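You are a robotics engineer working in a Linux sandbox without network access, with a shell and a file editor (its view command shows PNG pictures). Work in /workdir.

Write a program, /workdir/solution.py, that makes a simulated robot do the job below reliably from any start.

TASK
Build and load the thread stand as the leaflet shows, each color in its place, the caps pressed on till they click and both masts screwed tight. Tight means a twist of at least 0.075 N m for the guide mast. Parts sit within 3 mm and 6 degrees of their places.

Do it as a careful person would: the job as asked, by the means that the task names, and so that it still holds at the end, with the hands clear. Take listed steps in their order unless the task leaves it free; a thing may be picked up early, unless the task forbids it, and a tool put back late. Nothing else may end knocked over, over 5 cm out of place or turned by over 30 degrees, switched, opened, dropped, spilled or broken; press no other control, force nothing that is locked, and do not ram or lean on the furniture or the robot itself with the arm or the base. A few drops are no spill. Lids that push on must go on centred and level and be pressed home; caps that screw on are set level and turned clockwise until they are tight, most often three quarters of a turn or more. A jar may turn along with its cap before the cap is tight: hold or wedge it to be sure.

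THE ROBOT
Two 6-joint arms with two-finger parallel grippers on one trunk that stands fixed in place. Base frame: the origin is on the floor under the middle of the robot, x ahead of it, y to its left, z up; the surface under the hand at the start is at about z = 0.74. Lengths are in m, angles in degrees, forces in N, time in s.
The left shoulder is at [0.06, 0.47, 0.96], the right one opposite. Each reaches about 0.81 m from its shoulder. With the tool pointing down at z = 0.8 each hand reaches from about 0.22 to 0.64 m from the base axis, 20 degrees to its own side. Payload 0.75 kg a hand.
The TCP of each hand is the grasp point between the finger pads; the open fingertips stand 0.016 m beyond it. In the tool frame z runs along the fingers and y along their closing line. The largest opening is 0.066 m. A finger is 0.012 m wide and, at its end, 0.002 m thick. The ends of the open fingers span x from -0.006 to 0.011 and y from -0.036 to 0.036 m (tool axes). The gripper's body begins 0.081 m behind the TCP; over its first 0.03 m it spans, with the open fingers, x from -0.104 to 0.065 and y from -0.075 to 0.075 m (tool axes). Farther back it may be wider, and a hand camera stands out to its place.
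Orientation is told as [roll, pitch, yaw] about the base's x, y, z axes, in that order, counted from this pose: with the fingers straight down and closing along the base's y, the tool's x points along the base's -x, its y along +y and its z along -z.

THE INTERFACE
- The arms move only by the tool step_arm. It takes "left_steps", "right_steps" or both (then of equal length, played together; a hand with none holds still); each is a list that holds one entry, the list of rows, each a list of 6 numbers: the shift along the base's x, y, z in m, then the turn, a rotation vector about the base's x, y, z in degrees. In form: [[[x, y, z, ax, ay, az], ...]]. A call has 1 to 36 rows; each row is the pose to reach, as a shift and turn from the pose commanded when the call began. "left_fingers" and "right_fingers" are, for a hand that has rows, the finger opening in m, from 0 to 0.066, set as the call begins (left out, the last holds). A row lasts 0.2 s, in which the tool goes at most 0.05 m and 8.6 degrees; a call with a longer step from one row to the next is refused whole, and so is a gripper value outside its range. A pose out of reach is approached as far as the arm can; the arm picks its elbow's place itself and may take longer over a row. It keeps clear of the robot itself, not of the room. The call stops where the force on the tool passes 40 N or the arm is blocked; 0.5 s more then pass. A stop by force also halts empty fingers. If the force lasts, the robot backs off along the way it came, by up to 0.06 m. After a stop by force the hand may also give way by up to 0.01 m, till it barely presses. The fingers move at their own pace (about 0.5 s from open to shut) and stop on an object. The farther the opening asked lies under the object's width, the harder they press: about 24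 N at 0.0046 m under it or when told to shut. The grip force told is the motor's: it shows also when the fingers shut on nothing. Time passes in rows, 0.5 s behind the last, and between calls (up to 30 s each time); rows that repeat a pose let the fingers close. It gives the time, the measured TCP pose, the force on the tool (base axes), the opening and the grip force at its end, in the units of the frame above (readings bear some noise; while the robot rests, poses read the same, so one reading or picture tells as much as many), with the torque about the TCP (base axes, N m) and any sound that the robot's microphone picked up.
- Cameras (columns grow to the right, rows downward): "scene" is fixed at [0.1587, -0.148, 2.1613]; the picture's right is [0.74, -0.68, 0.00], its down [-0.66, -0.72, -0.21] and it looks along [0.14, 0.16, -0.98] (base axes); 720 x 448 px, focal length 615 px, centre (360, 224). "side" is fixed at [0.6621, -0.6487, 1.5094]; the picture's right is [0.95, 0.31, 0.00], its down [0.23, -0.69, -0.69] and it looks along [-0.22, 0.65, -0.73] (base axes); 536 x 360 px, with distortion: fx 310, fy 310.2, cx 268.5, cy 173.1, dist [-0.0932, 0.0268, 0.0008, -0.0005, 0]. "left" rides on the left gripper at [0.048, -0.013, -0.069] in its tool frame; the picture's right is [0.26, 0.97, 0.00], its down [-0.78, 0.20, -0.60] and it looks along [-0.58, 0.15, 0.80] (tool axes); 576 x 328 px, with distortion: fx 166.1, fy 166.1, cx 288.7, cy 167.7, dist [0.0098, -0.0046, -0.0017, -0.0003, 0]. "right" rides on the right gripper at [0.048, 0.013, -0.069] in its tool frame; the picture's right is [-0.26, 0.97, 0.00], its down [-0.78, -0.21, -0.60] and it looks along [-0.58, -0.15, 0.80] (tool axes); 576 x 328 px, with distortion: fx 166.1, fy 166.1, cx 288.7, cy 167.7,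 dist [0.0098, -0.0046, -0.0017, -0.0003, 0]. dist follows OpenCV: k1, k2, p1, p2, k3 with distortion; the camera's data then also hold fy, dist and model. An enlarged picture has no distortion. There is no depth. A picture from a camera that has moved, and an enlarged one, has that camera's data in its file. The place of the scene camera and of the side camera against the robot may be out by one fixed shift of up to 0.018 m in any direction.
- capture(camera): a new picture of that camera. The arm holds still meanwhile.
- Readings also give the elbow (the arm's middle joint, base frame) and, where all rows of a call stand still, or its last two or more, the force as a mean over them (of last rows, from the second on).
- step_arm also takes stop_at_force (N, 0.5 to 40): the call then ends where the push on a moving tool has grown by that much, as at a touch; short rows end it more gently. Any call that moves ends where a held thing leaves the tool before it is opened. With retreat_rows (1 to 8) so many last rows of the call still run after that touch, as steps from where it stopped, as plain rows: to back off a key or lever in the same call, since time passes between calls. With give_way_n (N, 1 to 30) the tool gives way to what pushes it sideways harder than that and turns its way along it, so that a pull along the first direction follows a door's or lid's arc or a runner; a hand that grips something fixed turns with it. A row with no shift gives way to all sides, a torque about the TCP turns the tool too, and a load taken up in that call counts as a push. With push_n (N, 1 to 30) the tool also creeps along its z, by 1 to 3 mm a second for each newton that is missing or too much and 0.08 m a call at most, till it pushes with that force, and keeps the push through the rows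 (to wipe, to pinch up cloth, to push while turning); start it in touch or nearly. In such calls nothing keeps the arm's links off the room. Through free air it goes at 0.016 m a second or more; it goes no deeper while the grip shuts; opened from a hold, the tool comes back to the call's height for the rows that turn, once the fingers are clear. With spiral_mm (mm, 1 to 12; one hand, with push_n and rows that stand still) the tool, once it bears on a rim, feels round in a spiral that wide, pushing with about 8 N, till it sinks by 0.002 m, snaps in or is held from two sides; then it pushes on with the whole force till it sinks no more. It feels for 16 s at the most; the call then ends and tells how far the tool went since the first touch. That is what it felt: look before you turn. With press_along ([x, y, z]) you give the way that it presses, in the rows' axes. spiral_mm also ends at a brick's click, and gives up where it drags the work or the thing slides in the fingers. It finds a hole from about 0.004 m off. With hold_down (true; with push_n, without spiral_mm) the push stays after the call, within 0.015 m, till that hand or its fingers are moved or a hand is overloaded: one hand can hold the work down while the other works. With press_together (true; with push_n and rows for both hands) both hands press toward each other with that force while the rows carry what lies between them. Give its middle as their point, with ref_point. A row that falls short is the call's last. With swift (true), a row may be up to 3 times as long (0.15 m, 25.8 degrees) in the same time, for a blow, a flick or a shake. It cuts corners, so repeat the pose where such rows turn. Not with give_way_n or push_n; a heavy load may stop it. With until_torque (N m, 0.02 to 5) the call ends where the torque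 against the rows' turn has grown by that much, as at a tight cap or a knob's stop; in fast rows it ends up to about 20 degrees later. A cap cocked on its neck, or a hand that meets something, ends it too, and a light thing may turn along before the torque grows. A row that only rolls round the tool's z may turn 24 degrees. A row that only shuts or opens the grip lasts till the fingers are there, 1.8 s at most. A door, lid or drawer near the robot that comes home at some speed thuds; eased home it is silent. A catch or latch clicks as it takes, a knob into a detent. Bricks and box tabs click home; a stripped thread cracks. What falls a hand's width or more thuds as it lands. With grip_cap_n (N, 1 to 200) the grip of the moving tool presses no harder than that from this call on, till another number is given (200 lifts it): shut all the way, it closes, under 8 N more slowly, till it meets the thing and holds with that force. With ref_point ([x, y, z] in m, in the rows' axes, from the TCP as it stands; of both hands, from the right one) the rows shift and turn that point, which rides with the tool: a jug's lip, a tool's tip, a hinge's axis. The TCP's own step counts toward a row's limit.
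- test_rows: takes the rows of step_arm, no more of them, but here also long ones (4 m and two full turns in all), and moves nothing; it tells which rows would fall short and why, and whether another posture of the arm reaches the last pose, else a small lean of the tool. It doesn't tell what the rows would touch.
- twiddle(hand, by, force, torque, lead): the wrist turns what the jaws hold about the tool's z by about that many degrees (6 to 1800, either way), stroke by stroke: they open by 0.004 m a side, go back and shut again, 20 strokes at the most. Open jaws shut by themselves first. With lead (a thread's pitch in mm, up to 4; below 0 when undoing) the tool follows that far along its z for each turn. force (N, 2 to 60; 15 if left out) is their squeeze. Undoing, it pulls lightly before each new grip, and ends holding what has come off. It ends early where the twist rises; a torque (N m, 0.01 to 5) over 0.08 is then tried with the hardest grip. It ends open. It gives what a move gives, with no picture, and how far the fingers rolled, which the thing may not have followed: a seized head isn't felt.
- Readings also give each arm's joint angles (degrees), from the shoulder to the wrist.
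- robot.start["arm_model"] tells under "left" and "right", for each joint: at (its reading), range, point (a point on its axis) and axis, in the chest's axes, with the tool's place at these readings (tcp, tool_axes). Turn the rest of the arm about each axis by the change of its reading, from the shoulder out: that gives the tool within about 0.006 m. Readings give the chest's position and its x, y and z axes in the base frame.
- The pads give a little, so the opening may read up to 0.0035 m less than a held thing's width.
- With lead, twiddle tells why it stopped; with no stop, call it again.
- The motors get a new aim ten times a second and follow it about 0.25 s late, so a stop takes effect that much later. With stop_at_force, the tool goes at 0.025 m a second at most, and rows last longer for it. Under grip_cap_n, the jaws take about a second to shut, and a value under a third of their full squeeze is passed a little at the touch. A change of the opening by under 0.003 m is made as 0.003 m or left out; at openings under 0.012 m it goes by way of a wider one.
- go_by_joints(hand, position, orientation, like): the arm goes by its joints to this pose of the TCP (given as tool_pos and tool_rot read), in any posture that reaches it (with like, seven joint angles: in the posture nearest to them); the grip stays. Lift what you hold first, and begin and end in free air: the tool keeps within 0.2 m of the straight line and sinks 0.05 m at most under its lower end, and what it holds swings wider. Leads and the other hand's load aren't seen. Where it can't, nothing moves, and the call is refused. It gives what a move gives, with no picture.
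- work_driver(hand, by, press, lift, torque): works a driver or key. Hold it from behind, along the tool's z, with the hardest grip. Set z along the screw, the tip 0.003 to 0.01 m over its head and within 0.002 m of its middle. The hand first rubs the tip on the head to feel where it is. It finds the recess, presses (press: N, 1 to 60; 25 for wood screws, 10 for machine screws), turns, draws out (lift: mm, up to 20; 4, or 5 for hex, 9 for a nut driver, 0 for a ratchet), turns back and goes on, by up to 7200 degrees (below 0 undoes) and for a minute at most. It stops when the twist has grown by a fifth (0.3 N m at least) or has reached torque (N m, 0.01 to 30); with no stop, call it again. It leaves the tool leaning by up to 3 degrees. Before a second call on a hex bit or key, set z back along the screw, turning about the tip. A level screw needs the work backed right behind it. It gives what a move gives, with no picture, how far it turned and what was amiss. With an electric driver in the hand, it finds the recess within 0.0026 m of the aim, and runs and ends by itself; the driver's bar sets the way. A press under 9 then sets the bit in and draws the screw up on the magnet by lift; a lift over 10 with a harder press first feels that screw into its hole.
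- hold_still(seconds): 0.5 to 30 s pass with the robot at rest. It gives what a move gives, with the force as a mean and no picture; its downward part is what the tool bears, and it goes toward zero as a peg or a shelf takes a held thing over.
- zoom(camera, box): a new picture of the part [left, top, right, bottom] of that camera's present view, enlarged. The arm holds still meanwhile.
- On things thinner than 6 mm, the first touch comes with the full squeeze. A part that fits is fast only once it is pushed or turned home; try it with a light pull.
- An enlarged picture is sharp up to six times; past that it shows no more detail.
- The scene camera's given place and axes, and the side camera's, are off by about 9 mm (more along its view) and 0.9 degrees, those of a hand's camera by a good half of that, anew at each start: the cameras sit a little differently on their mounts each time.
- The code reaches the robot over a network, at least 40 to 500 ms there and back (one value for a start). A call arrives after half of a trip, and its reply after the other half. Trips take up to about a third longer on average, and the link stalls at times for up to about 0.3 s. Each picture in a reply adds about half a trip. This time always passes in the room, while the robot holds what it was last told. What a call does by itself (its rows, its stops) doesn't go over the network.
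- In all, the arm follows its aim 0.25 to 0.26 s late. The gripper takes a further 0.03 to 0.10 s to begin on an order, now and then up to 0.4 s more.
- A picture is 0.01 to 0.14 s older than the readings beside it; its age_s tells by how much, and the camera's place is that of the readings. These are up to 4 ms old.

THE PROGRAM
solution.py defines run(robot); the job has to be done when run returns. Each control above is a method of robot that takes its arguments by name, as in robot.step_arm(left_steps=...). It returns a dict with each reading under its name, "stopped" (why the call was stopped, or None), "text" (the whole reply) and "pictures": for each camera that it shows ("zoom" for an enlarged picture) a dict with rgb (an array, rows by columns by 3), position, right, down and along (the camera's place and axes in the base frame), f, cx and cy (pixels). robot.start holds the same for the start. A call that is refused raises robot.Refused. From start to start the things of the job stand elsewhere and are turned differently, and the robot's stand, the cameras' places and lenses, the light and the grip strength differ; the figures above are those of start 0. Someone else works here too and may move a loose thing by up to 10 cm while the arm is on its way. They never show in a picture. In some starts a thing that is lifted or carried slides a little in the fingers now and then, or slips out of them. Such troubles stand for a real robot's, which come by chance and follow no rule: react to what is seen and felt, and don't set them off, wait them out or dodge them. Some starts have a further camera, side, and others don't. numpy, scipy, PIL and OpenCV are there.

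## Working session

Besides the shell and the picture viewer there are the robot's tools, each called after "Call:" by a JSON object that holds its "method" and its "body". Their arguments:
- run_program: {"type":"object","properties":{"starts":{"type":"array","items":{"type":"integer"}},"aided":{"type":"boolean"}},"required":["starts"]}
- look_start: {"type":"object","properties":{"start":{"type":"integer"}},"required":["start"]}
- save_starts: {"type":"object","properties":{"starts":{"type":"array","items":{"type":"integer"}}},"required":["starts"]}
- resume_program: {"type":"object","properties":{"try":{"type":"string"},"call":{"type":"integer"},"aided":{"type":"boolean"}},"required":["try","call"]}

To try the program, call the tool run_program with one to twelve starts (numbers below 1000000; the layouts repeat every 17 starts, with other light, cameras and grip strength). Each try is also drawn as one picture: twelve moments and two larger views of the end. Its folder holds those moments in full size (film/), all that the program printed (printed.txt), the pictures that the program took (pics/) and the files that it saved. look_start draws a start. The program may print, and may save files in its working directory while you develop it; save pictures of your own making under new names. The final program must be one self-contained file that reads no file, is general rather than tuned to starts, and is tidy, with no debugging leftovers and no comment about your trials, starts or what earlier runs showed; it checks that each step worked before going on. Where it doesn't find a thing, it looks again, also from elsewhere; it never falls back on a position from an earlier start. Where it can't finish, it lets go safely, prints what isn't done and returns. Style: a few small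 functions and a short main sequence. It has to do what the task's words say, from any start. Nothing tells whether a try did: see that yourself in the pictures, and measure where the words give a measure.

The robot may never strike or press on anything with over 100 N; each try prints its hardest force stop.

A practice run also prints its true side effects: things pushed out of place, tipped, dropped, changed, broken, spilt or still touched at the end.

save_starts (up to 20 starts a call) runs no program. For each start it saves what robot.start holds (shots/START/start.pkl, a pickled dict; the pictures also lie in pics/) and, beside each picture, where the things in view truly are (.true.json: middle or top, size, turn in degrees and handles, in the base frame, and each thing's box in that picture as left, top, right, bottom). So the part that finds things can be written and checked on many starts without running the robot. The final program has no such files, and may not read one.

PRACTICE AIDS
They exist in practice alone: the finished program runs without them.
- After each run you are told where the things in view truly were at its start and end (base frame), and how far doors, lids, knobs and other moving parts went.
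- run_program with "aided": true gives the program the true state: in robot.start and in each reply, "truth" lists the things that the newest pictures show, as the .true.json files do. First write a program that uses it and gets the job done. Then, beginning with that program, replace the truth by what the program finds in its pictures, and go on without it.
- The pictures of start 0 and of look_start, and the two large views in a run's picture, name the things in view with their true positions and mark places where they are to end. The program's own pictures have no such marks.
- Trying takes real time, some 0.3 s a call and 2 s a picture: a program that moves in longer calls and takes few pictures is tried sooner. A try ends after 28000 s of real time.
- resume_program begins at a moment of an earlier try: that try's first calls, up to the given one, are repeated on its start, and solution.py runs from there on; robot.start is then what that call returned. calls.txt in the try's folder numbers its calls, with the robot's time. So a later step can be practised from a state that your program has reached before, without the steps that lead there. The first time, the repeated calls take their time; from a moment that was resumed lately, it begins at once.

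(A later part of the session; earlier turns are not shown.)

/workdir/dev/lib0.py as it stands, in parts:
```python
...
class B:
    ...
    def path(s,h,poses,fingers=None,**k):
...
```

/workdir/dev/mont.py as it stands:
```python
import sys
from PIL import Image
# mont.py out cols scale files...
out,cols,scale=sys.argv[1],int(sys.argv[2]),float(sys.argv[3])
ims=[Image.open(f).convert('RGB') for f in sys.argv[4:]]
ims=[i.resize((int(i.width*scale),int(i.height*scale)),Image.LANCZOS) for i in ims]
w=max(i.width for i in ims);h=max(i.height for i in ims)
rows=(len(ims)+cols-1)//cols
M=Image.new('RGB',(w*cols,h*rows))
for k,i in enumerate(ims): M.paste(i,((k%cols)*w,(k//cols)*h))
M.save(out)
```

Call:
{"method": "run_program", "body": {"starts": [208,214,215,216,217,218,219,220,221,222,223]}}

```text
start 208: the program ran to its end; ended at 1507 s after 887 calls; force stops 0; side effects: none; picture: runs/060_start208/film.png
truly, at the start (base frame, m): thread stand base middle [0.475, -0.008, 0.759], turned 89.0 degrees; cone pin middle [0.503, -0.231, 0.791], turned -95.0 degrees; cone seat middle [0.324, -0.126, 0.756], turned 158.0 degrees; thread cone middle [0.35, 0.432, 0.775], turned -129.0 degrees; cone pin middle [0.498, -0.28, 0.791], turned -95.0 degrees; cone seat middle [0.56, 0.476, 0.756], turned -155.0 degrees; thread cone middle [0.515, 0.274, 0.775], turned -5.0 degrees; cone pin middle [0.494, -0.33, 0.791], turned -95.0 degrees; cone seat middle [0.302, 0.201, 0.756], turned -23.0 degrees; thread cone middle [0.386, 0.29, 0.775], turned -9.0 degrees; spool pin middle [0.451, -0.251, 0.784], turned -95.0 degrees; thread reel middle [0.581, 0.391, 0.765], turned -177.0 degrees; spool pin middle [0.447, -0.301, 0.784], turned -95.0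 degrees; thread reel middle [0.584, 0.18, 0.765], turned -104.0 degrees; wound bobbin middle [0.675, -0.215, 0.746], turned 77.0 degrees; thread guide middle [0.617, -0.019, 0.756], turned -80.0 degrees
truly, at the end (base frame, m): thread stand base middle [0.467, -0.01, 0.759], turned 88.0 degrees; cone pin middle [0.435, 0.061, 0.793], turned -18.0 degrees; cone seat middle [0.429, -0.079, 0.778], turned 155.0 degrees; thread cone middle [0.428, -0.079, 0.801], turned 118.0 degrees; cone pin middle [0.446, -0.021, 0.784], turned 55.0 degrees; cone seat middle [0.435, 0.061, 0.778], turned 132.0 degrees; thread cone middle [0.46, -0.056, 0.78], turned 39.0 degrees; cone pin middle [0.429, -0.079, 0.793], turned -48.0 degrees; cone seat middle [0.451, -0.033, 0.782], turned 20.0 degrees; thread cone middle [0.435, 0.061, 0.801], turned -48.0 degrees; spool pin middle [0.504, 0.058, 0.786], turned -19.0 degrees; thread reel middle [0.499, -0.081, 0.787], turned 145.0 degrees; spool pin middle [0.499, -0.081, 0.786], turned -107.0 degrees; thread reel middle [0.504, 0.059, 0.787], turned -105.0 degrees; wound bobbin middle [0.501, -0.012, 0.768], turned 128.0 degrees; thread guide middle [0.432, -0.01, 0.927], turned -92.0 degrees
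Trying again, as the left arm was held up (stopped in row 7 (left hand): the held thing left the tool; the commanded pose is now the measured one).
Giving up, as not all has stayed in its place. Not in place: yellow cone.

start 214: the program ran to its end; ended at 1479 s after 825 calls; force stops 0; side effects: none; picture: runs/060_start214/film.png
truly, at the start (base frame, m): thread stand base middle [0.461, -0.058, 0.759], turned -91.0 degrees; cone pin middle [0.46, -0.277, 0.791], turned -87.0 degrees; cone seat middle [0.402, 0.256, 0.756], turned -147.0 degrees; thread cone middle [0.286, 0.247, 0.775], turned -158.0 degrees; cone pin middle [0.463, -0.327, 0.791], turned -87.0 degrees; cone seat middle [0.323, 0.046, 0.756], turned -130.0 degrees; thread cone middle [0.456, 0.162, 0.775], turned 139.0 degrees; cone pin middle [0.465, -0.377, 0.791], turned -87.0 degrees; cone seat middle [0.329, 0.159, 0.756], turned 105.0 degrees; thread cone middle [0.364, 0.463, 0.775], turned -177.0 degrees; spool pin middle [0.411, -0.305, 0.784], turned -87.0 degrees; thread reel middle [0.57, 0.212, 0.765], turned 13.0 degrees; spool pin middle [0.414, -0.355, 0.784], turned -87.0 degrees; thread reel middle [0.502, 0.312, 0.765], turned -127.0 degrees; wound bobbin middle [0.655, -0.35, 0.746], turned 146.0 degrees; thread guide middle [0.605, -0.05, 0.756], turned -90.0 degrees
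truly, at the end (base frame, m): thread stand base middle [0.455, -0.058, 0.759], turned -90.0 degrees; cone pin middle [0.49, 0.012, 0.793], turned -32.0 degrees; cone seat middle [0.491, 0.012, 0.778], turned -141.0 degrees; thread cone middle [0.492, 0.012, 0.801], turned -114.0 degrees; cone pin middle [0.49, -0.058, 0.793], turned -45.0 degrees; cone seat middle [0.489, -0.128, 0.778], turned -154.0 degrees; thread cone middle [0.491, -0.058, 0.801], turned 161.0 degrees; cone pin middle [0.489, -0.128, 0.793], turned -45.0 degrees; cone seat middle [0.49, -0.058, 0.778], turned 51.0 degrees; thread cone middle [0.49, -0.128, 0.801], turned 81.0 degrees; spool pin middle [0.42, 0.012, 0.786], turned -46.0 degrees; thread reel middle [0.421, 0.012, 0.787], turned -14.0 degrees; spool pin middle [0.419, -0.128, 0.786], turned -74.0 degrees; thread reel middle [0.42, -0.128, 0.787], turned -140.0 degrees; wound bobbin middle [0.42, -0.057, 0.768], turned 140.0 degrees; thread guide middle [0.49, -0.058, 0.927], turned -91.0 degrees

start 215: the program ran to its end; ended at 1652 s after 872 calls; force stops 0; side effects: none; picture: runs/060_start215/film.png
truly, at the start (base frame, m): thread stand base middle [0.478, -0.012, 0.759], turned -89.0 degrees; cone pin middle [0.434, -0.219, 0.791], turned -100.0 degrees; cone seat middle [0.313, 0.318, 0.756], turned -86.0 degrees; thread cone middle [0.409, 0.382, 0.775], turned -174.0 degrees; cone pin middle [0.425, -0.268, 0.791], turned -100.0 degrees; cone seat middle [0.356, 0.081, 0.756], turned -49.0 degrees; thread cone middle [0.437, 0.205, 0.775], turned -92.0 degrees; cone pin middle [0.416, -0.317, 0.791], turned -100.0 degrees; cone seat middle [0.356, 0.205, 0.756], turned 122.0 degrees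; thread cone middle [0.501, 0.315, 0.775], turned 166.0 degrees; spool pin middle [0.38, -0.234, 0.784], turned -100.0 degrees; thread reel middle [0.626, 0.375, 0.765], turned -17.0 degrees; spool pin middle [0.371, -0.284, 0.784], turned -100.0 degrees; thread reel middle [0.588, 0.483, 0.765], turned 153.0 degrees; wound bobbin middle [0.3, -0.203, 0.746], turned -169.0 degrees; thread guide middle [0.614, 0.035, 0.756], turned -94.0 degrees
truly, at the end (base frame, m): thread stand base middle [0.472, -0.011, 0.759], turned -88.0 degrees; cone pin middle [0.504, 0.06, 0.793], turned 1.0 degrees; cone seat middle [0.505, 0.06, 0.778], turned -87.0 degrees; thread cone middle [0.504, 0.059, 0.801], turned 113.0 degrees; cone pin middle [0.507, -0.01, 0.793], turned -43.0 degrees; cone seat middle [0.51, -0.08, 0.778], turned -70.0 degrees; thread cone middle [0.509, -0.011, 0.801], turned -46.0 degrees; cone pin middle [0.509, -0.08, 0.793], turned -92.0 degrees; cone seat middle [0.508, -0.01, 0.778], turned 135.0 degrees; thread cone middle [0.51, -0.08, 0.801], turned 92.0 degrees; spool pin middle [0.434, 0.057, 0.786], turned -132.0 degrees; thread reel middle [0.435, 0.057, 0.787], turned -54.0 degrees; spool pin middle [0.439, -0.082, 0.786], turned -63.0 degrees; thread reel middle [0.44, -0.082, 0.787], turned 141.0 degrees; wound bobbin middle [0.437, -0.012, 0.768], turned 111.0 degrees; thread guide middle [0.506, -0.009, 0.927], turned -88.0 degrees
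Trying again, as the left arm was held up (stopped in row 7 (left hand): the held thing left the tool; the commanded pose is now the measured one).

start 216: the program ran to its end; ended at 1697 s after 838 calls; force stops 0; side effects: none; picture: runs/060_start216/film.png
truly, at the start (base frame, m): thread stand base middle [0.476, 0.023, 0.759], turned -91.0 degrees; cone pin middle [0.503, -0.206, 0.791], turned -90.0 degrees; cone seat middle [0.626, 0.421, 0.756], turned -57.0 degrees; thread cone middle [0.339, 0.173, 0.775], turned -45.0 degrees; cone pin middle [0.503, -0.256, 0.791], turned -90.0 degrees; cone seat middle [0.315, 0.394, 0.756], turned 57.0 degrees; thread cone middle [0.404, 0.392, 0.775], turned -79.0 degrees; cone pin middle [0.503, -0.306, 0.791], turned -90.0 degrees; cone seat middle [0.616, 0.321, 0.756], turned -158.0 degrees; thread cone middle [0.354, -0.02, 0.775], turned 38.0 degrees; spool pin middle [0.453, -0.231, 0.784], turned -90.0 degrees; thread reel middle [0.307, 0.299, 0.765], turned -60.0 degrees; spool pin middle [0.453, -0.281, 0.784], turned -90.0 degrees; thread reel middle [0.694, 0.154, 0.765], turned -102.0 degrees; wound bobbin middle [0.338, -0.289, 0.746], turned -32.0 degrees; thread guide middle [0.604, -0.007, 0.756], turned -91.0 degrees
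truly, at the end (base frame, m): thread stand base middle [0.474, 0.024, 0.759], turned -91.0 degrees; cone pin middle [0.51, 0.094, 0.793], turned 6.0 degrees; cone seat middle [0.509, 0.024, 0.778], turned -87.0 degrees; thread cone middle [0.511, 0.093, 0.801], turned -47.0 degrees; cone pin middle [0.509, 0.024, 0.793], turned 3.0 degrees; cone seat middle [0.51, 0.094, 0.778], turned 99.0 degrees; thread cone middle [0.51, 0.024, 0.801], turned -56.0 degrees; cone pin middle [0.508, -0.046, 0.793], turned -83.0 degrees; cone seat middle [0.508, -0.046, 0.778], turned 159.0 degrees; thread cone middle [0.509, -0.047, 0.801], turned 0.0 degrees; spool pin middle [0.44, 0.094, 0.786], turned -17.0 degrees; thread reel middle [0.441, 0.094, 0.787], turned -23.0 degrees; spool pin middle [0.439, -0.046, 0.786], turned -69.0 degrees; thread reel middle [0.439, -0.046, 0.787], turned -107.0 degrees; wound bobbin middle [0.44, 0.025, 0.768], turned -32.0 degrees; thread guide middle [0.509, 0.024, 0.927], turned -91.0 degrees
Trying again, as the green reel does not sit in its place.

start 217: the program ran to its end; ended at 1445 s after 821 calls; force stops 0; side effects: none; picture: runs/060_start217/film.png
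truly, at the start (base frame, m): thread stand base middle [0.519, -0.019, 0.759], turned -91.0 degrees; cone pin middle [0.446, -0.289, 0.791], turned -99.0 degrees; cone seat middle [0.378, 0.105, 0.756], turned -80.0 degrees; thread cone middle [0.537, 0.362, 0.775], turned 11.0 degrees; cone pin middle [0.438, -0.338, 0.791], turned -99.0 degrees; cone seat middle [0.376, 0.35, 0.756], turned -9.0 degrees; thread cone middle [0.358, 0.268, 0.775], turned 167.0 degrees; cone pin middle [0.43, -0.388, 0.791], turned -99.0 degrees; cone seat middle [0.439, 0.219, 0.756], turned 163.0 degrees; thread cone middle [0.363, -0.017, 0.775], turned 65.0 degrees; spool pin middle [0.393, -0.306, 0.784], turned -99.0 degrees; thread reel middle [0.681, 0.153, 0.765], turned 76.0 degrees; spool pin middle [0.385, -0.355, 0.784], turned -99.0 degrees; thread reel middle [0.599, 0.224, 0.765], turned 152.0 degrees; wound bobbin middle [0.398, -0.489, 0.746], turned 124.0 degrees; thread guide middle [0.647, -0.118, 0.756], turned -86.0 degrees
truly, at the end (base frame, m): thread stand base middle [0.516, -0.018, 0.759], turned -91.0 degrees; cone pin middle [0.552, 0.051, 0.793], turned -70.0 degrees; cone seat middle [0.55, -0.088, 0.778], turned -96.0 degrees; thread cone middle [0.553, 0.051, 0.801], turned 10.0 degrees; cone pin middle [0.551, -0.019, 0.793], turned -8.0 degrees; cone seat middle [0.552, 0.051, 0.778], turned -9.0 degrees; thread cone middle [0.552, -0.02, 0.801], turned -158.0 degrees; cone pin middle [0.55, -0.088, 0.793], turned -114.0 degrees; cone seat middle [0.551, -0.019, 0.778], turned -135.0 degrees; thread cone middle [0.551, -0.088, 0.801], turned 49.0 degrees; spool pin middle [0.482, 0.053, 0.786], turned -46.0 degrees; thread reel middle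 [0.483, 0.053, 0.787], turned 102.0 degrees; spool pin middle [0.479, -0.088, 0.786], turned -77.0 degrees; thread reel middle [0.48, -0.088, 0.787], turned 160.0 degrees; wound bobbin middle [0.481, -0.017, 0.768], turned 168.0 degrees; thread guide middle [0.551, -0.019, 0.927], turned -91.0 degrees

start 218: the program ran to its end; ended at 1689 s after 967 calls; force stops 0; side effects: none; picture: runs/060_start218/film.png
truly, at the start (base frame, m): thread stand base middle [0.509, -0.17, 0.759], turned -86.0 degrees; cone pin middle [0.55, -0.37, 0.791], turned -90.0 degrees; cone seat middle [0.515, 0.088, 0.756], turned -167.0 degrees; thread cone middle [0.579, 0.201, 0.775], turned 46.0 degrees; cone pin middle [0.55, -0.42, 0.791], turned -90.0 degrees; cone seat middle [0.382, 0.015, 0.756], turned 73.0 degrees; thread cone middle [0.622, 0.125, 0.775], turned 114.0 degrees; cone pin middle [0.55, -0.47, 0.791], turned -90.0 degrees; cone seat middle [0.402, 0.134, 0.756], turned 57.0 degrees; thread cone middle [0.397, 0.288, 0.775], turned -129.0 degrees; spool pin middle [0.5, -0.395, 0.784], turned -90.0 degrees; thread reel middle [0.618, 0.021, 0.765], turned 77.0 degrees; spool pin middle [0.5, -0.445, 0.784], turned -90.0 degrees; thread reel middle [0.421, 0.205, 0.765], turned 20.0 degrees; wound bobbin middle [0.648, -0.374, 0.746], turned -146.0 degrees; thread guide middle [0.697, -0.132, 0.756], turned -99.0 degrees
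truly, at the end (base frame, m): thread stand base middle [0.496, -0.17, 0.759], turned -84.0 degrees; cone pin middle [0.523, -0.096, 0.793], turned -35.0 degrees; cone seat middle [0.531, -0.165, 0.778], turned 168.0 degrees; thread cone middle [0.523, -0.097, 0.801], turned 46.0 degrees; cone pin middle [0.531, -0.165, 0.793], turned -40.0 degrees; cone seat middle [0.539, -0.235, 0.778], turned 44.0 degrees; thread cone middle [0.532, -0.165, 0.801], turned 60.0 degrees; cone pin middle [0.539, -0.236, 0.793], turned -49.0 degrees; cone seat middle [0.523, -0.097, 0.778], turned -1.0 degrees; thread cone middle [0.538, -0.235, 0.801], turned 178.0 degrees; spool pin middle [0.454, -0.105, 0.786], turned -68.0 degrees; thread reel middle [0.454, -0.104, 0.787], turned 52.0 degrees; spool pin middle [0.47, -0.244, 0.786], turned -69.0 degrees; thread reel middle [0.47, -0.244, 0.787], turned 3.0 degrees; wound bobbin middle [0.462, -0.174, 0.768], turned -147.0 degrees; thread guide middle [0.53, -0.166, 0.927], turned -84.0 degrees
Trying again, as the left arm was held up (stopped in row 6 (left hand): the held thing left the tool; the commanded pose is now the measured one).
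Trying again, as the right arm was held up (stopped in row 8 (right hand): the held thing left the tool; the commanded pose is now the measured one).
Trying again, as the cap is not where it was.

start 219: the program ran to its end; ended at 1493 s after 833 calls; force stops 0; side effects: none; picture: runs/060_start219/film.png
truly, at the start (base frame, m): thread stand base middle [0.465, -0.05, 0.759], turned -90.0 degrees; cone pin middle [0.495, -0.315, 0.791], turned -84.0 degrees; cone seat middle [0.663, 0.146, 0.756], turned -21.0 degrees; thread cone middle [0.419, 0.313, 0.775], turned 33.0 degrees; cone pin middle [0.5, -0.365, 0.791], turned -84.0 degrees; cone seat middle [0.516, 0.177, 0.756], turned -7.0 degrees; thread cone middle [0.342, 0.018, 0.775], turned 86.0 degrees; cone pin middle [0.505, -0.415, 0.791], turned -84.0 degrees; cone seat middle [0.669, 0.24, 0.756], turned -171.0 degrees; thread cone middle [0.534, 0.254, 0.775], turned 168.0 degrees; spool pin middle [0.447, -0.345, 0.784], turned -84.0 degrees; thread reel middle [0.458, 0.412, 0.765], turned 109.0 degrees; spool pin middle [0.452, -0.395, 0.784], turned -84.0 degrees; thread reel middle [0.324, 0.264, 0.765], turned 164.0 degrees; wound bobbin middle [0.35, -0.122, 0.746], turned -161.0 degrees; thread guide middle [0.621, -0.044, 0.756], turned -92.0 degrees
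truly, at the end (base frame, m): thread stand base middle [0.464, -0.047, 0.759], turned -90.0 degrees; cone pin middle [0.499, 0.024, 0.793], turned 15.0 degrees; cone seat middle [0.499, -0.047, 0.778], turned -12.0 degrees; thread cone middle [0.499, 0.024, 0.801], turned -33.0 degrees; cone pin middle [0.499, -0.047, 0.793], turned -42.0 degrees; cone seat middle [0.499, -0.117, 0.778], turned -89.0 degrees; thread cone middle [0.501, -0.047, 0.801], turned 96.0 degrees; cone pin middle [0.499, -0.117, 0.793], turned -37.0 degrees; cone seat middle [0.499, 0.024, 0.778], turned 162.0 degrees; thread cone middle [0.499, -0.116, 0.801], turned 78.0 degrees; spool pin middle [0.429, 0.023, 0.786], turned -17.0 degrees; thread reel middle [0.429, 0.023, 0.787], turned 63.0 degrees; spool pin middle [0.429, -0.117, 0.786], turned -44.0 degrees; thread reel middle [0.429, -0.117, 0.787], turned 163.0 degrees; wound bobbin middle [0.429, -0.047, 0.768], turned -153.0 degrees; thread guide middle [0.498, -0.046, 0.927], turned -90.0 degrees

start 220: the program ran to its end; ended at 1978 s after 944 calls; force stops 0; side effects: none; picture: runs/060_start220/film.png
truly, at the start (base frame, m): thread stand base middle [0.525, -0.12, 0.759], turned -91.0 degrees; cone pin middle [0.553, -0.352, 0.791], turned -84.0 degrees; cone seat middle [0.384, 0.344, 0.756], turned -126.0 degrees; thread cone middle [0.583, 0.13, 0.775], turned -82.0 degrees; cone pin middle [0.559, -0.401, 0.791], turned -84.0 degrees; cone seat middle [0.335, 0.127, 0.756], turned 81.0 degrees; thread cone middle [0.513, 0.204, 0.775], turned 149.0 degrees; cone pin middle [0.564, -0.451, 0.791], turned -84.0 degrees; cone seat middle [0.428, 0.192, 0.756], turned 44.0 degrees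; thread cone middle [0.405, 0.08, 0.775], turned 159.0 degrees; spool pin middle [0.506, -0.382, 0.784], turned -84.0 degrees; thread reel middle [0.558, 0.327, 0.765], turned -50.0 degrees; spool pin middle [0.512, -0.432, 0.784], turned -84.0 degrees; thread reel middle [0.398, -0.167, 0.765], turned 79.0 degrees; wound bobbin middle [0.419, -0.438, 0.746], turned -112.0 degrees; thread guide middle [0.66, -0.068, 0.756], turned -86.0 degrees
truly, at the end (base frame, m): thread stand base middle [0.518, -0.115, 0.759], turned -89.0 degrees; cone pin middle [0.552, -0.045, 0.793], turned -43.0 degrees; cone seat middle [0.552, -0.045, 0.778], turned -179.0 degrees; thread cone middle [0.552, -0.046, 0.801], turned -120.0 degrees; cone pin middle [0.553, -0.114, 0.793], turned -10.0 degrees; cone seat middle [0.555, -0.184, 0.778], turned 45.0 degrees; thread cone middle [0.553, -0.114, 0.801], turned 141.0 degrees; cone pin middle [0.554, -0.184, 0.793], turned -44.0 degrees; cone seat middle [0.553, -0.114, 0.778], turned 53.0 degrees; thread cone middle [0.555, -0.185, 0.801], turned 129.0 degrees; spool pin middle [0.481, -0.046, 0.786], turned -10.0 degrees; thread reel middle [0.482, -0.046, 0.787], turned -43.0 degrees; spool pin middle [0.484, -0.186, 0.786], turned -61.0 degrees; thread reel middle [0.484, -0.186, 0.787], turned 70.0 degrees; wound bobbin middle [0.483, -0.116, 0.768], turned -142.0 degrees; thread guide middle [0.553, -0.114, 0.927], turned -89.0 degrees

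start 221: the program ran to its end; ended at 1406 s after 824 calls; force stops 0; side effects: none; picture: runs/060_start221/film.png
truly, at the start (base frame, m): thread stand base middle [0.468, 0.061, 0.759], turned -84.0 degrees; cone pin middle [0.533, -0.159, 0.791], turned -104.0 degrees; cone seat middle [0.414, 0.306, 0.756], turned 6.0 degrees; thread cone middle [0.564, 0.338, 0.775], turned 146.0 degrees; cone pin middle [0.521, -0.208, 0.791], turned -104.0 degrees; cone seat middle [0.321, 0.059, 0.756], turned 83.0 degrees; thread cone middle [0.699, 0.26, 0.775], turned -1.0 degrees; cone pin middle [0.508, -0.256, 0.791], turned -104.0 degrees; cone seat middle [0.337, 0.381, 0.756], turned 1.0 degrees; thread cone middle [0.427, 0.394, 0.775], turned 168.0 degrees; spool pin middle [0.478, -0.171, 0.784], turned -104.0 degrees; thread reel middle [0.465, 0.493, 0.765], turned 62.0 degrees; spool pin middle [0.466, -0.22, 0.784], turned -104.0 degrees; thread reel middle [0.348, 0.48, 0.765], turned -20.0 degrees; wound bobbin middle [0.483, -0.37, 0.746], turned 80.0 degrees; thread guide middle [0.64, 0.045, 0.756], turned -89.0 degrees
truly, at the end (base frame, m): thread stand base middle [0.464, 0.058, 0.759], turned -83.0 degrees; cone pin middle [0.49, 0.132, 0.793], turned -47.0 degrees; cone seat middle [0.499, 0.063, 0.778], turned -23.0 degrees; thread cone middle [0.491, 0.131, 0.801], turned 123.0 degrees; cone pin middle [0.499, 0.063, 0.793], turned -127.0 degrees; cone seat middle [0.508, -0.007, 0.778], turned 65.0 degrees; thread cone middle [0.5, 0.063, 0.801], turned -54.0 degrees; cone pin middle [0.508, -0.007, 0.793], turned -104.0 degrees; cone seat middle [0.49, 0.132, 0.778], turned -19.0 degrees; thread cone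 middle [0.508, -0.006, 0.801], turned 86.0 degrees; spool pin middle [0.421, 0.123, 0.786], turned -14.0 degrees; thread reel middle [0.421, 0.123, 0.787], turned 10.0 degrees; spool pin middle [0.439, -0.016, 0.786], turned -123.0 degrees; thread reel middle [0.439, -0.016, 0.787], turned -41.0 degrees; wound bobbin middle [0.43, 0.054, 0.768], turned 92.0 degrees; thread guide middle [0.499, 0.062, 0.927], turned -83.0 degrees

start 222: the program ran to its end; ended at 1544 s after 852 calls; force stops 0; side effects: none; picture: runs/060_start222/film.png
truly, at the start (base frame, m): thread stand base middle [0.468, -0.067, 0.759], turned -86.0 degrees; cone pin middle [0.537, -0.292, 0.791], turned -98.0 degrees; cone seat middle [0.313, -0.073, 0.756], turned 101.0 degrees; thread cone middle [0.563, 0.15, 0.775], turned -128.0 degrees; cone pin middle [0.53, -0.342, 0.791], turned -98.0 degrees; cone seat middle [0.519, 0.311, 0.756], turned -73.0 degrees; thread cone middle [0.392, 0.209, 0.775], turned -57.0 degrees; cone pin middle [0.523, -0.391, 0.791], turned -98.0 degrees; cone seat middle [0.352, 0.389, 0.756], turned 32.0 degrees; thread cone middle [0.701, -0.107, 0.775], turned -55.0 degrees; spool pin middle [0.484, -0.31, 0.784], turned -98.0 degrees; thread reel middle [0.307, 0.097, 0.765], turned 27.0 degrees; spool pin middle [0.477, -0.36, 0.784], turned -98.0 degrees; thread reel middle [0.334, 0.008, 0.765], turned -139.0 degrees; wound bobbin middle [0.405, -0.358, 0.746], turned -63.0 degrees; thread guide middle [0.604, -0.097, 0.756], turned -87.0 degrees
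truly, at the end (base frame, m): thread stand base middle [0.463, -0.065, 0.759], turned -86.0 degrees; cone pin middle [0.494, 0.006, 0.793], turned -43.0 degrees; cone seat middle [0.503, -0.133, 0.778], turned 82.0 degrees; thread cone middle [0.494, 0.006, 0.801], turned -146.0 degrees; cone pin middle [0.498, -0.063, 0.793], turned -41.0 degrees; cone seat middle [0.499, -0.063, 0.778], turned -69.0 degrees; thread cone middle [0.499, -0.064, 0.801], turned -41.0 degrees; cone pin middle [0.503, -0.133, 0.793], turned -96.0 degrees; cone seat middle [0.494, 0.006, 0.778], turned 39.0 degrees; thread cone middle [0.504, -0.133, 0.801], turned -74.0 degrees; spool pin middle [0.424, 0.002, 0.786], turned -42.0 degrees; thread reel middle [0.424, 0.002, 0.787], turned 8.0 degrees; spool pin middle [0.433, -0.138, 0.786], turned -79.0 degrees; thread reel middle [0.433, -0.138, 0.787], turned -151.0 degrees; wound bobbin middle [0.429, -0.068, 0.768], turned -42.0 degrees; thread guide middle [0.498, -0.063, 0.927], turned -87.0 degrees
Trying again, as the red cone or its place is not where it was.

start 223: the program ran to its end; ended at 1800 s after 844 calls; force stops 0; side effects: none; picture: runs/060_start223/film.png
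truly, at the start (base frame, m): thread stand base middle [0.465, 0.05, 0.759], turned -90.0 degrees; cone pin middle [0.5, -0.17, 0.791], turned -90.0 degrees; cone seat middle [0.321, 0.301, 0.756], turned 116.0 degrees; thread cone middle [0.62, 0.218, 0.775], turned -53.0 degrees; cone pin middle [0.5, -0.22, 0.791], turned -90.0 degrees; cone seat middle [0.418, 0.387, 0.756], turned 137.0 degrees; thread cone middle [0.592, 0.506, 0.775], turned -158.0 degrees; cone pin middle [0.5, -0.27, 0.791], turned -90.0 degrees; cone seat middle [0.407, 0.547, 0.756], turned -123.0 degrees; thread cone middle [0.45, 0.292, 0.775], turned -114.0 degrees; spool pin middle [0.45, -0.195, 0.784], turned -90.0 degrees; thread reel middle [0.318, 0.201, 0.765], turned 161.0 degrees; spool pin middle [0.45, -0.245, 0.784], turned -90.0 degrees; thread reel middle [0.305, 0.106, 0.765], turned 148.0 degrees; wound bobbin middle [0.594, -0.255, 0.746], turned -88.0 degrees; thread guide middle [0.602, -0.007, 0.756], turned -86.0 degrees
truly, at the end (base frame, m): thread stand base middle [0.459, 0.051, 0.759], turned -89.0 degrees; cone pin middle [0.494, 0.121, 0.793], turned -55.0 degrees; cone seat middle [0.496, -0.019, 0.778], turned 154.0 degrees; thread cone middle [0.494, 0.121, 0.801], turned -68.0 degrees; cone pin middle [0.495, 0.051, 0.793], turned 8.0 degrees; cone seat middle [0.495, 0.052, 0.778], turned 160.0 degrees; thread cone middle [0.495, 0.051, 0.801], turned 135.0 degrees; cone pin middle [0.496, -0.019, 0.793], turned -89.0 degrees; cone seat middle [0.493, 0.122, 0.778], turned 164.0 degrees; thread cone middle [0.497, -0.019, 0.801], turned -76.0 degrees; spool pin middle [0.423, 0.12, 0.786], turned -34.0 degrees; thread reel middle [0.424, 0.121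, 0.787], turned 161.0 degrees; spool pin middle [0.426, -0.02, 0.786], turned -61.0 degrees; thread reel middle [0.426, -0.02, 0.787], turned 134.0 degrees; wound bobbin middle [0.425, 0.05, 0.768], turned -34.0 degrees; thread guide middle [0.495, 0.052, 0.927], turned -89.0 degrees
```

```bash
cd /workdir; cat dev/ends.py; python dev/ends.py 060; cat runs/060_start208/printed.txt | head -30
```

```text
import sys,glob,os
fs=[]
for d in sorted(glob.glob('/workdir/runs/%s_start*'%sys.argv[1])):
    z=sorted(glob.glob(d+'/pics/*_zoom.png'),key=lambda f:int(os.path.basename(f).split('_')[0])); fs.append(z[-1])
os.system('python /workdir/dev/mont.py /tmp/m.png 3 0.65 '+' '.join(fs))
Trying again, as the left arm was held up (stopped in row 7 (left hand): the held thing left the tool; the commanded pose is now the measured one).
Giving up, as not all has stayed in its place. Not in place: yellow cone.
```

View /workdir/runs/060_start208/film.png

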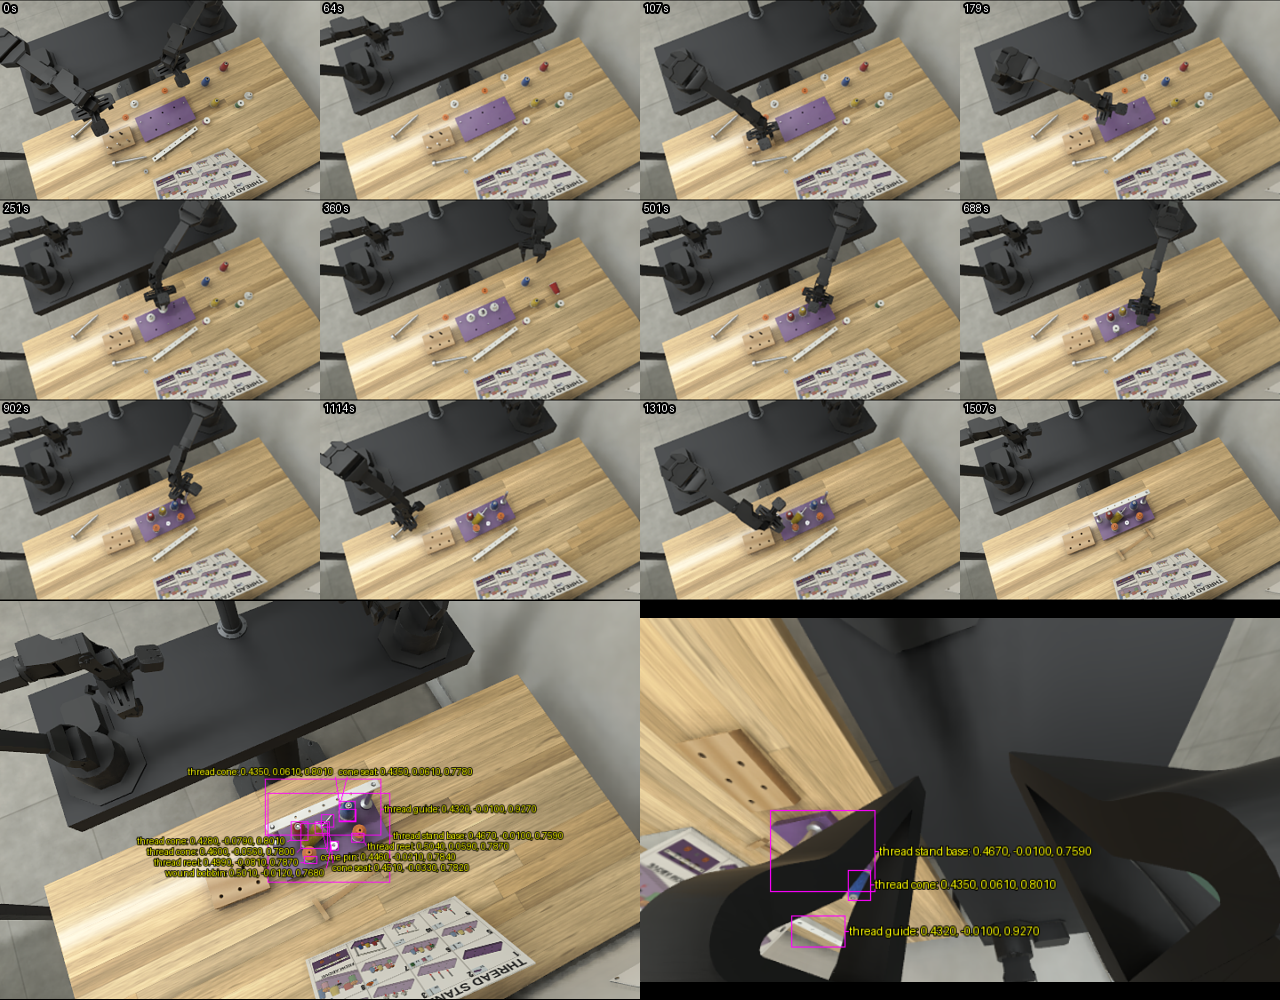

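View /tmp/m.png

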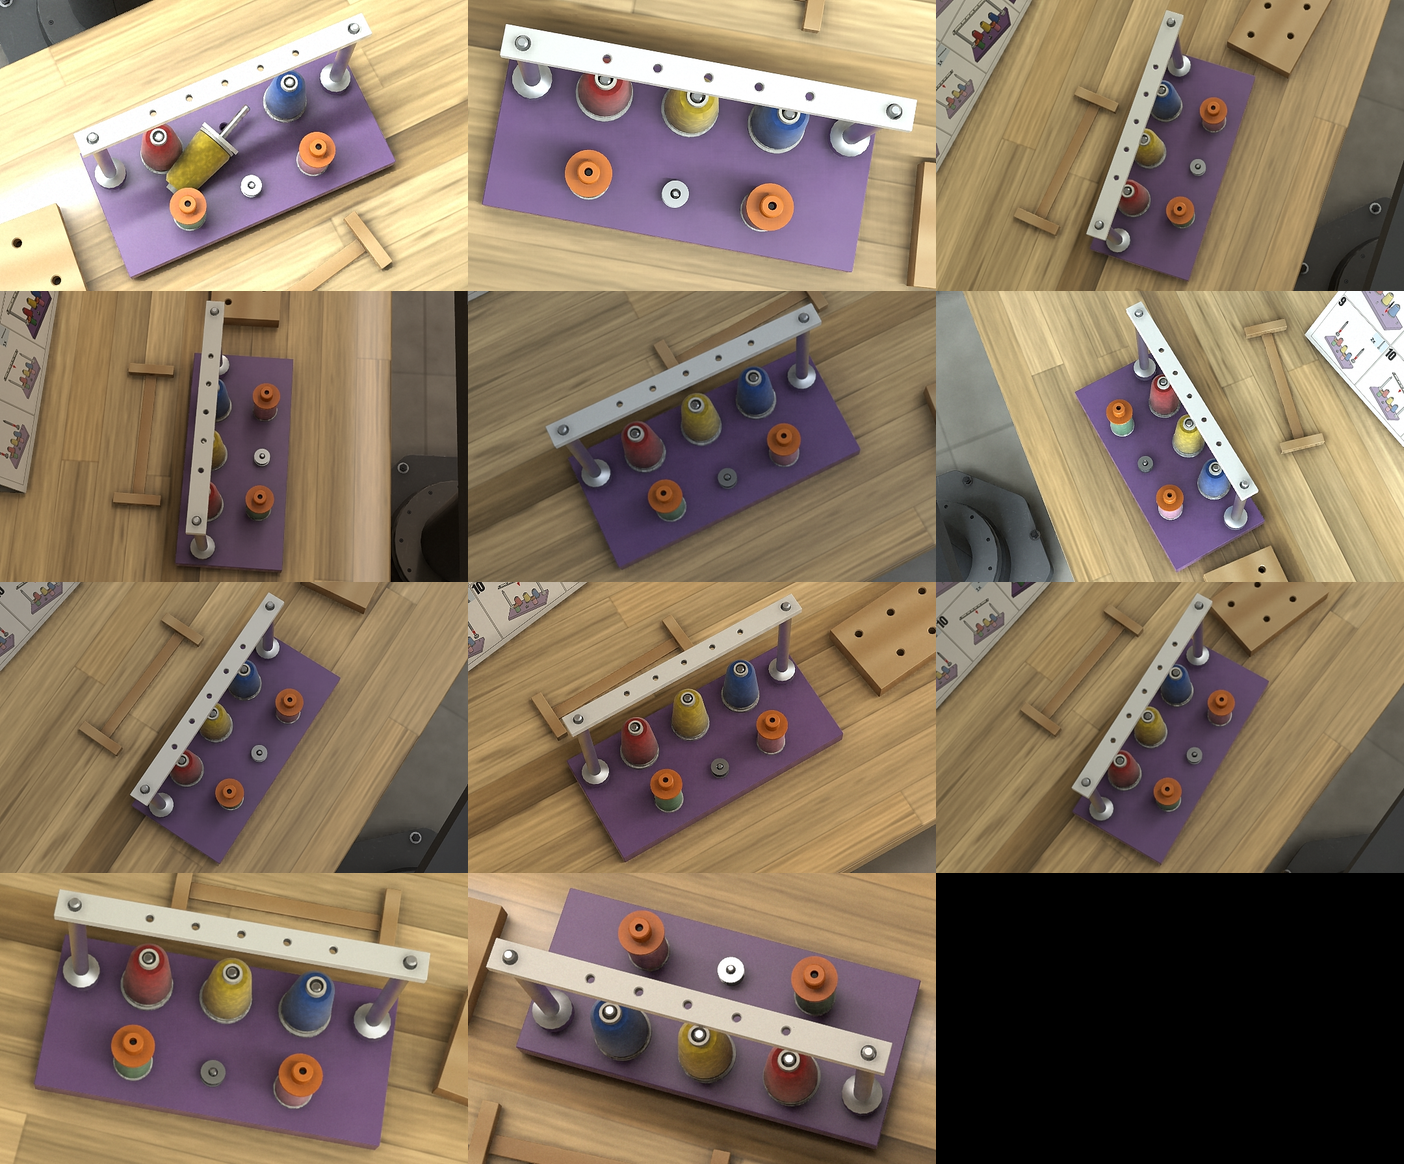

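```bash
cd /workdir; awk '{print}' runs/060_start208/calls.txt | sed -n '600,740p' | cut -c1-170
```

```text
600 876.1 s step_arm
601 881.1 s step_arm
602 882.5 s step_arm
603 887.5 s step_arm
604 887.6 s zoom
605 888.8 s step_arm
606 890.1 s step_arm
607 895.2 s step_arm
608 896.6 s step_arm
609 902.0 s step_arm
610 902.1 s zoom
611 903.5 s step_arm
612 904.8 s step_arm
613 909.9 s step_arm
614 911.2 s step_arm
615 916.7 s step_arm
616 916.8 s zoom
617 918.1 s step_arm
618 919.5 s step_arm
619 924.5 s step_arm
620 925.9 s step_arm
621 931.5 s step_arm
622 931.6 s zoom
623 933.0 s step_arm
624 934.4 s step_arm
625 939.4 s step_arm
626 940.8 s step_arm
627 946.4 s step_arm
628 946.5 s zoom
629 947.9 s step_arm
630 949.2 s step_arm
631 954.3 s step_arm
632 955.7 s step_arm
633 960.9 s step_arm
634 961.0 s zoom
635 962.3 s step_arm
636 963.7 s step_arm
637 969.1 s step_arm
638 970.5 s step_arm
639 975.8 s step_arm
640 975.8 s zoom
641 977.2 s step_arm
642 978.6 s step_arm
643 983.6 s step_arm
644 985.0 s step_arm
645 990.0 s step_arm
646 990.1 s zoom
647 991.5 s step_arm
648 992.9 s step_arm
649 997.9 s step_arm
650 999.3 s step_arm
651 1004.7 s step_arm
652 1004.8 s zoom
653 1006.2 s step_arm
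654 1007.5 s step_arm
655 1012.6 s step_arm
656 1014.0 s step_arm
657 1019.6 s step_arm
658 1019.6 s zoom
659 1020.8 s step_arm
660 1022.2 s step_arm
661 1027.4 s step_arm
662 1028.8 s step_arm
663 1034.6 s step_arm
664 1034.7 s zoom
665 1036.1 s step_arm
666 1037.5 s step_arm
667 1042.9 s step_arm
668 1044.3 s step_arm
669 1049.9 s step_arm
670 1050.0 s zoom
671 1051.4 s step_arm
672 1052.8 s step_arm
673 1058.0 s step_arm
674 1059.4 s step_arm
675 1065.0 s step_arm
676 1065.1 s zoom
677 1066.5 s step_arm
678 1067.8 s step_arm
679 1073.1 s step_arm
680 1074.4 s step_arm
681 1078.9 s step_arm
682 1078.9 s zoom
683 1080.4 s step_arm
684 1081.7 s step_arm
685 1082.9 s step_arm
686 1084.5 s step_arm
687 1085.9 s step_arm
688 1087.1 s step_arm
689 1088.3 s step_arm
690 1090.0 s step_arm
691 1092.2 s step_arm
692 1092.3 s zoom
693 1093.5 s step_arm
694 1094.7 s step_arm
695 1095.9 s step_arm
696 1097.1 s step_arm
697 1098.2 s step_arm
698 1099.4 s step_arm
699 1101.2 s step_arm
700 1103.0 s step_arm
701 1103.1 s zoom
702 1103.5 s zoom
703 1109.1 s step_arm
704 1112.2 s step_arm
705 1112.2 s zoom
706 1114.0 s step_arm
707 1114.0 s zoom
708 1115.3 s step_arm
709 1116.7 s step_arm
710 1118.7 s step_arm
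711 1118.8 s zoom
712 1125.3 s step_arm
713 1126.5 s go_by_joints
714 1129.1 s step_arm
715 1129.1 s zoom
716 1133.8 s step_arm
717 1133.8 s zoom
718 1138.3 s step_arm
719 1138.3 s zoom
720 1143.6 s step_arm
721 1145.2 s step_arm
722 1145.3 s zoom
723 1149.0 s step_arm
724 1150.2 s go_by_joints
725 1152.6 s step_arm
726 1152.7 s zoom
727 1155.0 s step_arm
728 1155.1 s zoom
729 1156.4 s step_arm
730 1157.8 s step_arm
731 1159.6 s step_arm
732 1159.6 s zoom
733 1166.7 s step_arm
734 1166.8 s zoom
735 1167.4 s zoom
736 1171.6 s step_arm
737 1171.7 s zoom
738 1172.2 s zoom
739 1176.4 s step_arm
740 1176.5 s zoom
```

```bash
cd /workdir; python - <<'E'
import glob,os
fs=sorted(glob.glob('runs/060_start208/pics/*.png'),key=lambda f:int(os.path.basename(f).split('_')[0]))
print(len(fs))
print(' '.join(os.path.basename(f) for f in fs[-140:]))
E
cat dev/mont.py; grep -n "^def \|^class \|    def " solution.py | sed -n '1,200p' | tr '\n' ';' | cut -c1-7000
```

```text
345
464_zoom.png 465_zoom.png 470_zoom.png 471_zoom.png 473_zoom.png 475_zoom.png 479_zoom.png 481_zoom.png 482_zoom.png 484_zoom.png 485_zoom.png 487_zoom.png 488_zoom.png 492_zoom.png 493_zoom.png 496_zoom.png 498_zoom.png 502_zoom.png 504_zoom.png 505_zoom.png 507_zoom.png 508_zoom.png 510_zoom.png 511_zoom.png 513_zoom.png 514_zoom.png 516_zoom.png 517_zoom.png 534_zoom.png 535_zoom.png 538_zoom.png 540_zoom.png 544_zoom.png 546_zoom.png 547_zoom.png 549_zoom.png 550_zoom.png 552_zoom.png 553_zoom.png 567_zoom.png 568_zoom.png 570_zoom.png 572_zoom.png 576_zoom.png 578_zoom.png 579_zoom.png 581_zoom.png 582_zoom.png 584_zoom.png 585_zoom.png 589_zoom.png 590_zoom.png 594_zoom.png 595_zoom.png 597_zoom.png 599_zoom.png 603_zoom.png 607_zoom.png 609_zoom.png 612_zoom.png 615_zoom.png 620_zoom.png 622_zoom.png 626_zoom.png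 628_zoom.png 629_zoom.png 631_zoom.png 632_zoom.png 634_zoom.png 635_zoom.png 640_zoom.png 646_zoom.png 652_zoom.png 659_zoom.png 665_zoom.png 671_zoom.png 677_zoom.png 684_zoom.png 690_zoom.png 696_zoom.png 703_zoom.png 709_zoom.png 715_zoom.png 721_zoom.png 728_zoom.png 734_zoom.png 744_zoom.png 753_zoom.png 754_zoom.png 757_zoom.png 760_zoom.png 764_zoom.png 768_zoom.png 770_zoom.png 772_zoom.png 775_zoom.png 779_zoom.png 781_zoom.png 785_zoom.png 787_zoom.png 788_zoom.png 790_zoom.png 791_zoom.png 794_zoom.png 795_zoom.png 797_zoom.png 798_zoom.png 803_zoom.png 809_zoom.png 815_zoom.png 822_zoom.png 828_zoom.png 834_zoom.png 840_zoom.png 846_zoom.png 853_zoom.png 859_zoom.png 865_zoom.png 871_zoom.png 878_zoom.png 884_zoom.png 890_zoom.png 896_zoom.png 906_zoom.png 916_zoom.png 917_zoom.png 920_zoom.png 922_zoom.png 926_zoom.png 928_zoom.png 929_zoom.png 931_zoom.png 932_zoom.png 934_zoom.png 935_zoom.png 937_zoom.png 938_zoom.png 942_zoom.png 943_zoom.png 945_zoom.png
import sys
from PIL import Image
# mont.py out cols scale files...
out,cols,scale=sys.argv[1],int(sys.argv[2]),float(sys.argv[3])
ims=[Image.open(f).convert('RGB') for f in sys.argv[4:]]
ims=[i.resize((int(i.width*scale),int(i.height*scale)),Image.LANCZOS) for i in ims]
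w=max(i.width for i in ims);h=max(i.height for i in ims)
rows=(len(ims)+cols-1)//cols
M=Image.new('RGB',(w*cols,h*rows))
for k,i in enumerate(ims): M.paste(i,((k%cols)*w,(k//cols)*h))
M.save(out)
23:class Failed(Exception):;29:def frame(p=(0, 0, 0), R=np.eye(3)):;35:def inv(T):;39:def put(T, points):;43:def turn(vector):;47:def twist(x):;51:def untwist(T):;55:def unit(v):;59:def raised(T, height):;63:def yaw_of(T):;67:def is_standing(T):;71:def jacobian(f, x, columns=None, step=1e-5):;81:def circle(r, z, gap):;86:class Lathe:;89:    def __init__(self, profile, bores=(), at=(0, 0, 0)):;95:    def edges(self, eye, gap):;111:    def hides(self, eye, points, grow):;126:    def distance(self, points):;133:    def surface(self, gap):;143:class Wedge:;146:    def __init__(self, low, high):;154:    def edges(self, eye, gap):;158:    def hides(self, eye, points, grow):;163:    def distance(self, points):;166:    def surface(self, gap):;177:def box(x0, x1, y0, y1, z0, z1):;181:def along(a, b, gap):;186:class Shape:;189:    def __init__(self, *solids):;195:    def hides(self, eye, points, grow=-0.15 * MM):;201:    def edges(self, eye, gap):;206:    def distance(self, points):;210:class Wire:;213:    def __init__(self, lines):;218:    def edges(self, eye, gap):;260:def fingers(width, sides=(1, -1)):;268:def finger_edges(width):;292:def about(axis, angle):;296:def links(hand, q, errors=NO_ERRORS):;307:def forward(hand, q, errors=NO_ERRORS):;311:def backward(hand, T, errors=NO_ERRORS, near=np.zeros(6)):;330:def joint_room(q):;335:def leaning(heading, tilt):;340:def bearing(hand, p):;352:def camera_pose(picture):;357:def view_of(camera, picture):;361:class View:;364:    def __init__(self, camera, rgb, f, centre):;369:    def lab(self):;372:    def around(self, points):;378:    def pixels(self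, points):;381:    def shows(self, uv):;384:    def hue(self):;389:    def contrast(self, uv, normals, blur):;395:    def outline(self, shape, C, hiders=(), gap=4):;408:    def match(self, uv, normals, reach, blur):;421:    def slide(self, uv, normals, spread):;434:def edge_tensor(lab, blur):;440:def across(tensor, normals):;445:def pixel_slopes(view, C, points):;454:def merit_of(shares, shape, C):;459:def glance(view, shape, C, hiders):;468:def refine(view, shape, C, prior, x, hiders, reaches):;486:def fit(view, shape, C, spread, hiders=()):;514:def spread(flat, height, tilt, yaw=0.01):;519:def covariance(deviations, axes):;526:def has_fallen(kind, pose):;530:class Thing:;533:    def __init__(self, kind, pose, at, carrier):;539:    def __str__(self):;543:class World:;546:    def __init__(self, scene_pose):;553:    def extend(self, deviations):;559:    def add(self, kind, pose=np.eye(4), carrier=None):;563:    def all(self, kind):;566:    def table_points(self):;569:    def tool(self, hand, x=None):;572:    def camera(self, name, x=None):;578:    def own(self, thing, x=None):;581:    def pose(self, item, x=None):;586:    def columns(self, *items):;591:    def joints(self, hand, T, near=np.zeros(6)):;594:    def moved(self, hand, q):;604:    def doubt(self, thing, deviations, point=None, axes=np.eye(4)):;612:    def loosen(self, thing, doubt):;615:    def reset(self, thing, pose, carrier=None):;620:    def lose(self, thing):;624:    def is_lost(self, thing):;627:    def is_lying(self, thing):;630:    def lost(self, kind):;633:    def hand_over(self, thing, carrier, move=np.eye(4)):;641:    def update(self, measure, columns, H, h):;651:    def insist(self, measure, items, deviations):;655:    def keep_above_table(self, thing):;663:    def hand_shape(self, hand):;666:    def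 hiders(self, camera, *sought):;675:    def expect(self, camera, item, shape, move=np.eye(4)):;688:    def observe(self, view, shape, item, hiders, least, doubt=0, near=None):;708:    def see(self, view, thing, least, doubt=0, near=None):;711:    def rethink(self, view, thing, moves, doubt, margin):;722:    def is_hidden(self, view, thing):;728:def evidence(S, H, h):;734:def finger_shape(width):;739:def hand_shape(width):;750:class Rig:;753:    def __init__(self, robot):;762:    def take(self, reply):;773:    def call(self, tool, **arguments):;779:    def drive(self, hand, path, width=None, pace=1.0, touching=False, **options):;807:    def swing(self, hand, q):;820:    def fingers(self, hand, width):;826:    def picture(self, camera, points=None, margin=0.0):;843:def polish(hand, T, q):;852:def row(origin, T):;857:def row_count(hand, a, b, pace):;872:def parked(hand):;876:def obstacles(world, skip=None, others=()):;882:def arm_points(world, hand, q, body):;889:def clearance(points, things):;901:def line(world, hand, q, T, step=10 * MM):;911:def glide(rig, hand, T, **options):;918:def rise(rig, hand, height, **options):;922:def lifted(world, hand, q, top):;933:def corners_between(a, b):;941:def travel(rig, hand, goal, width=None):;964:def park(rig, hand):;969:def reach(rig, hand, T, height, width=None):;989:def mosaic(rig, camera):;1005:def resting(kind, known=None):;1025:class Scan:;1028:    def __init__(self, view, world):;1047:    def back(self):;1050:    def sample(self, image, height):;1057:    def cover(self, shape, pose):;1066:    def is_free(self, shape, pose):;1071:    def table(self):;1079:    def candidates(self, kind, rests, count):;1084:        def layer(cue, height):;1102:def probes(kind, rest):;1119:def on_top(world, camera, shape, pose):;1130:def examine(world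, view, kind, pose):;1143:def findings(world, scan, view, kind, rests, count):;1159:def claim(world, scan, kind, finding):;1174:def sweep(world, view, leniency=0.0):;1198:def points_of(world, *things):;1202:def swung(world, thing, angle, shift=0.0):;1208:def slips(world, thing):;1219:def slides(world, thing, swing):;1231:def turn_round(world, view, thing):;1238:def find(world, view, thing, still=False, swing=0):;1251:def look(rig, camera, things, points=None, margin=12 * MM, still=None, swing=0):;1257:def overlook(rig, hand, point, swing=0.0):;1269:def free_hand(world, point):;1274:def visit(rig, thing):;1288:def survey(rig, leniency=0.0):;1301:def search(rig, thing):;1316:def is_double(world, thing):;1321:def locate(rig, thing):;1334:def calibrate(rig, hand):;1352:def hue_of(rig, thing):;1361:def tell_colours(rig, kind):;1385:class Site:;1391:    def __init__(self, host, xy, entry, seat, short=0, resting=np.eye(4)):;1395:    def pose(self, world, height=0.0):;1401:    def is_tipped(self):;1405:    def settled(self, world):;1410:def measures(kind, lying):;1415:def grip_pose(point, R, beyond=0):;1420:def fits_in_hand(kind, width, grip):;1427:def grips(kind, lying):;1458:def spins(count):;1462:def tipped(kind):;1468:def strains(world, hand, tools, height):;1476:class Planner:;1479:    def __init__(self, world, thing, to_come=()):;1485:    def crowding(self, hand, T, height):;1493:    def easiest(self, holds, pose, height=HOVER, count=1):;1514:    def putting(self, holds, site, count=1):;1519:    def fitting(self, holds, site, count=1):;1524:    def ends(self, site):;1529:    def raising(self):;1536:    def stops(self, site, lying):;1555:    def detours(self, starts, ends, stops, best):;1565:    def starts(self):;1573:    def next_leg(self, site, direct=
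```

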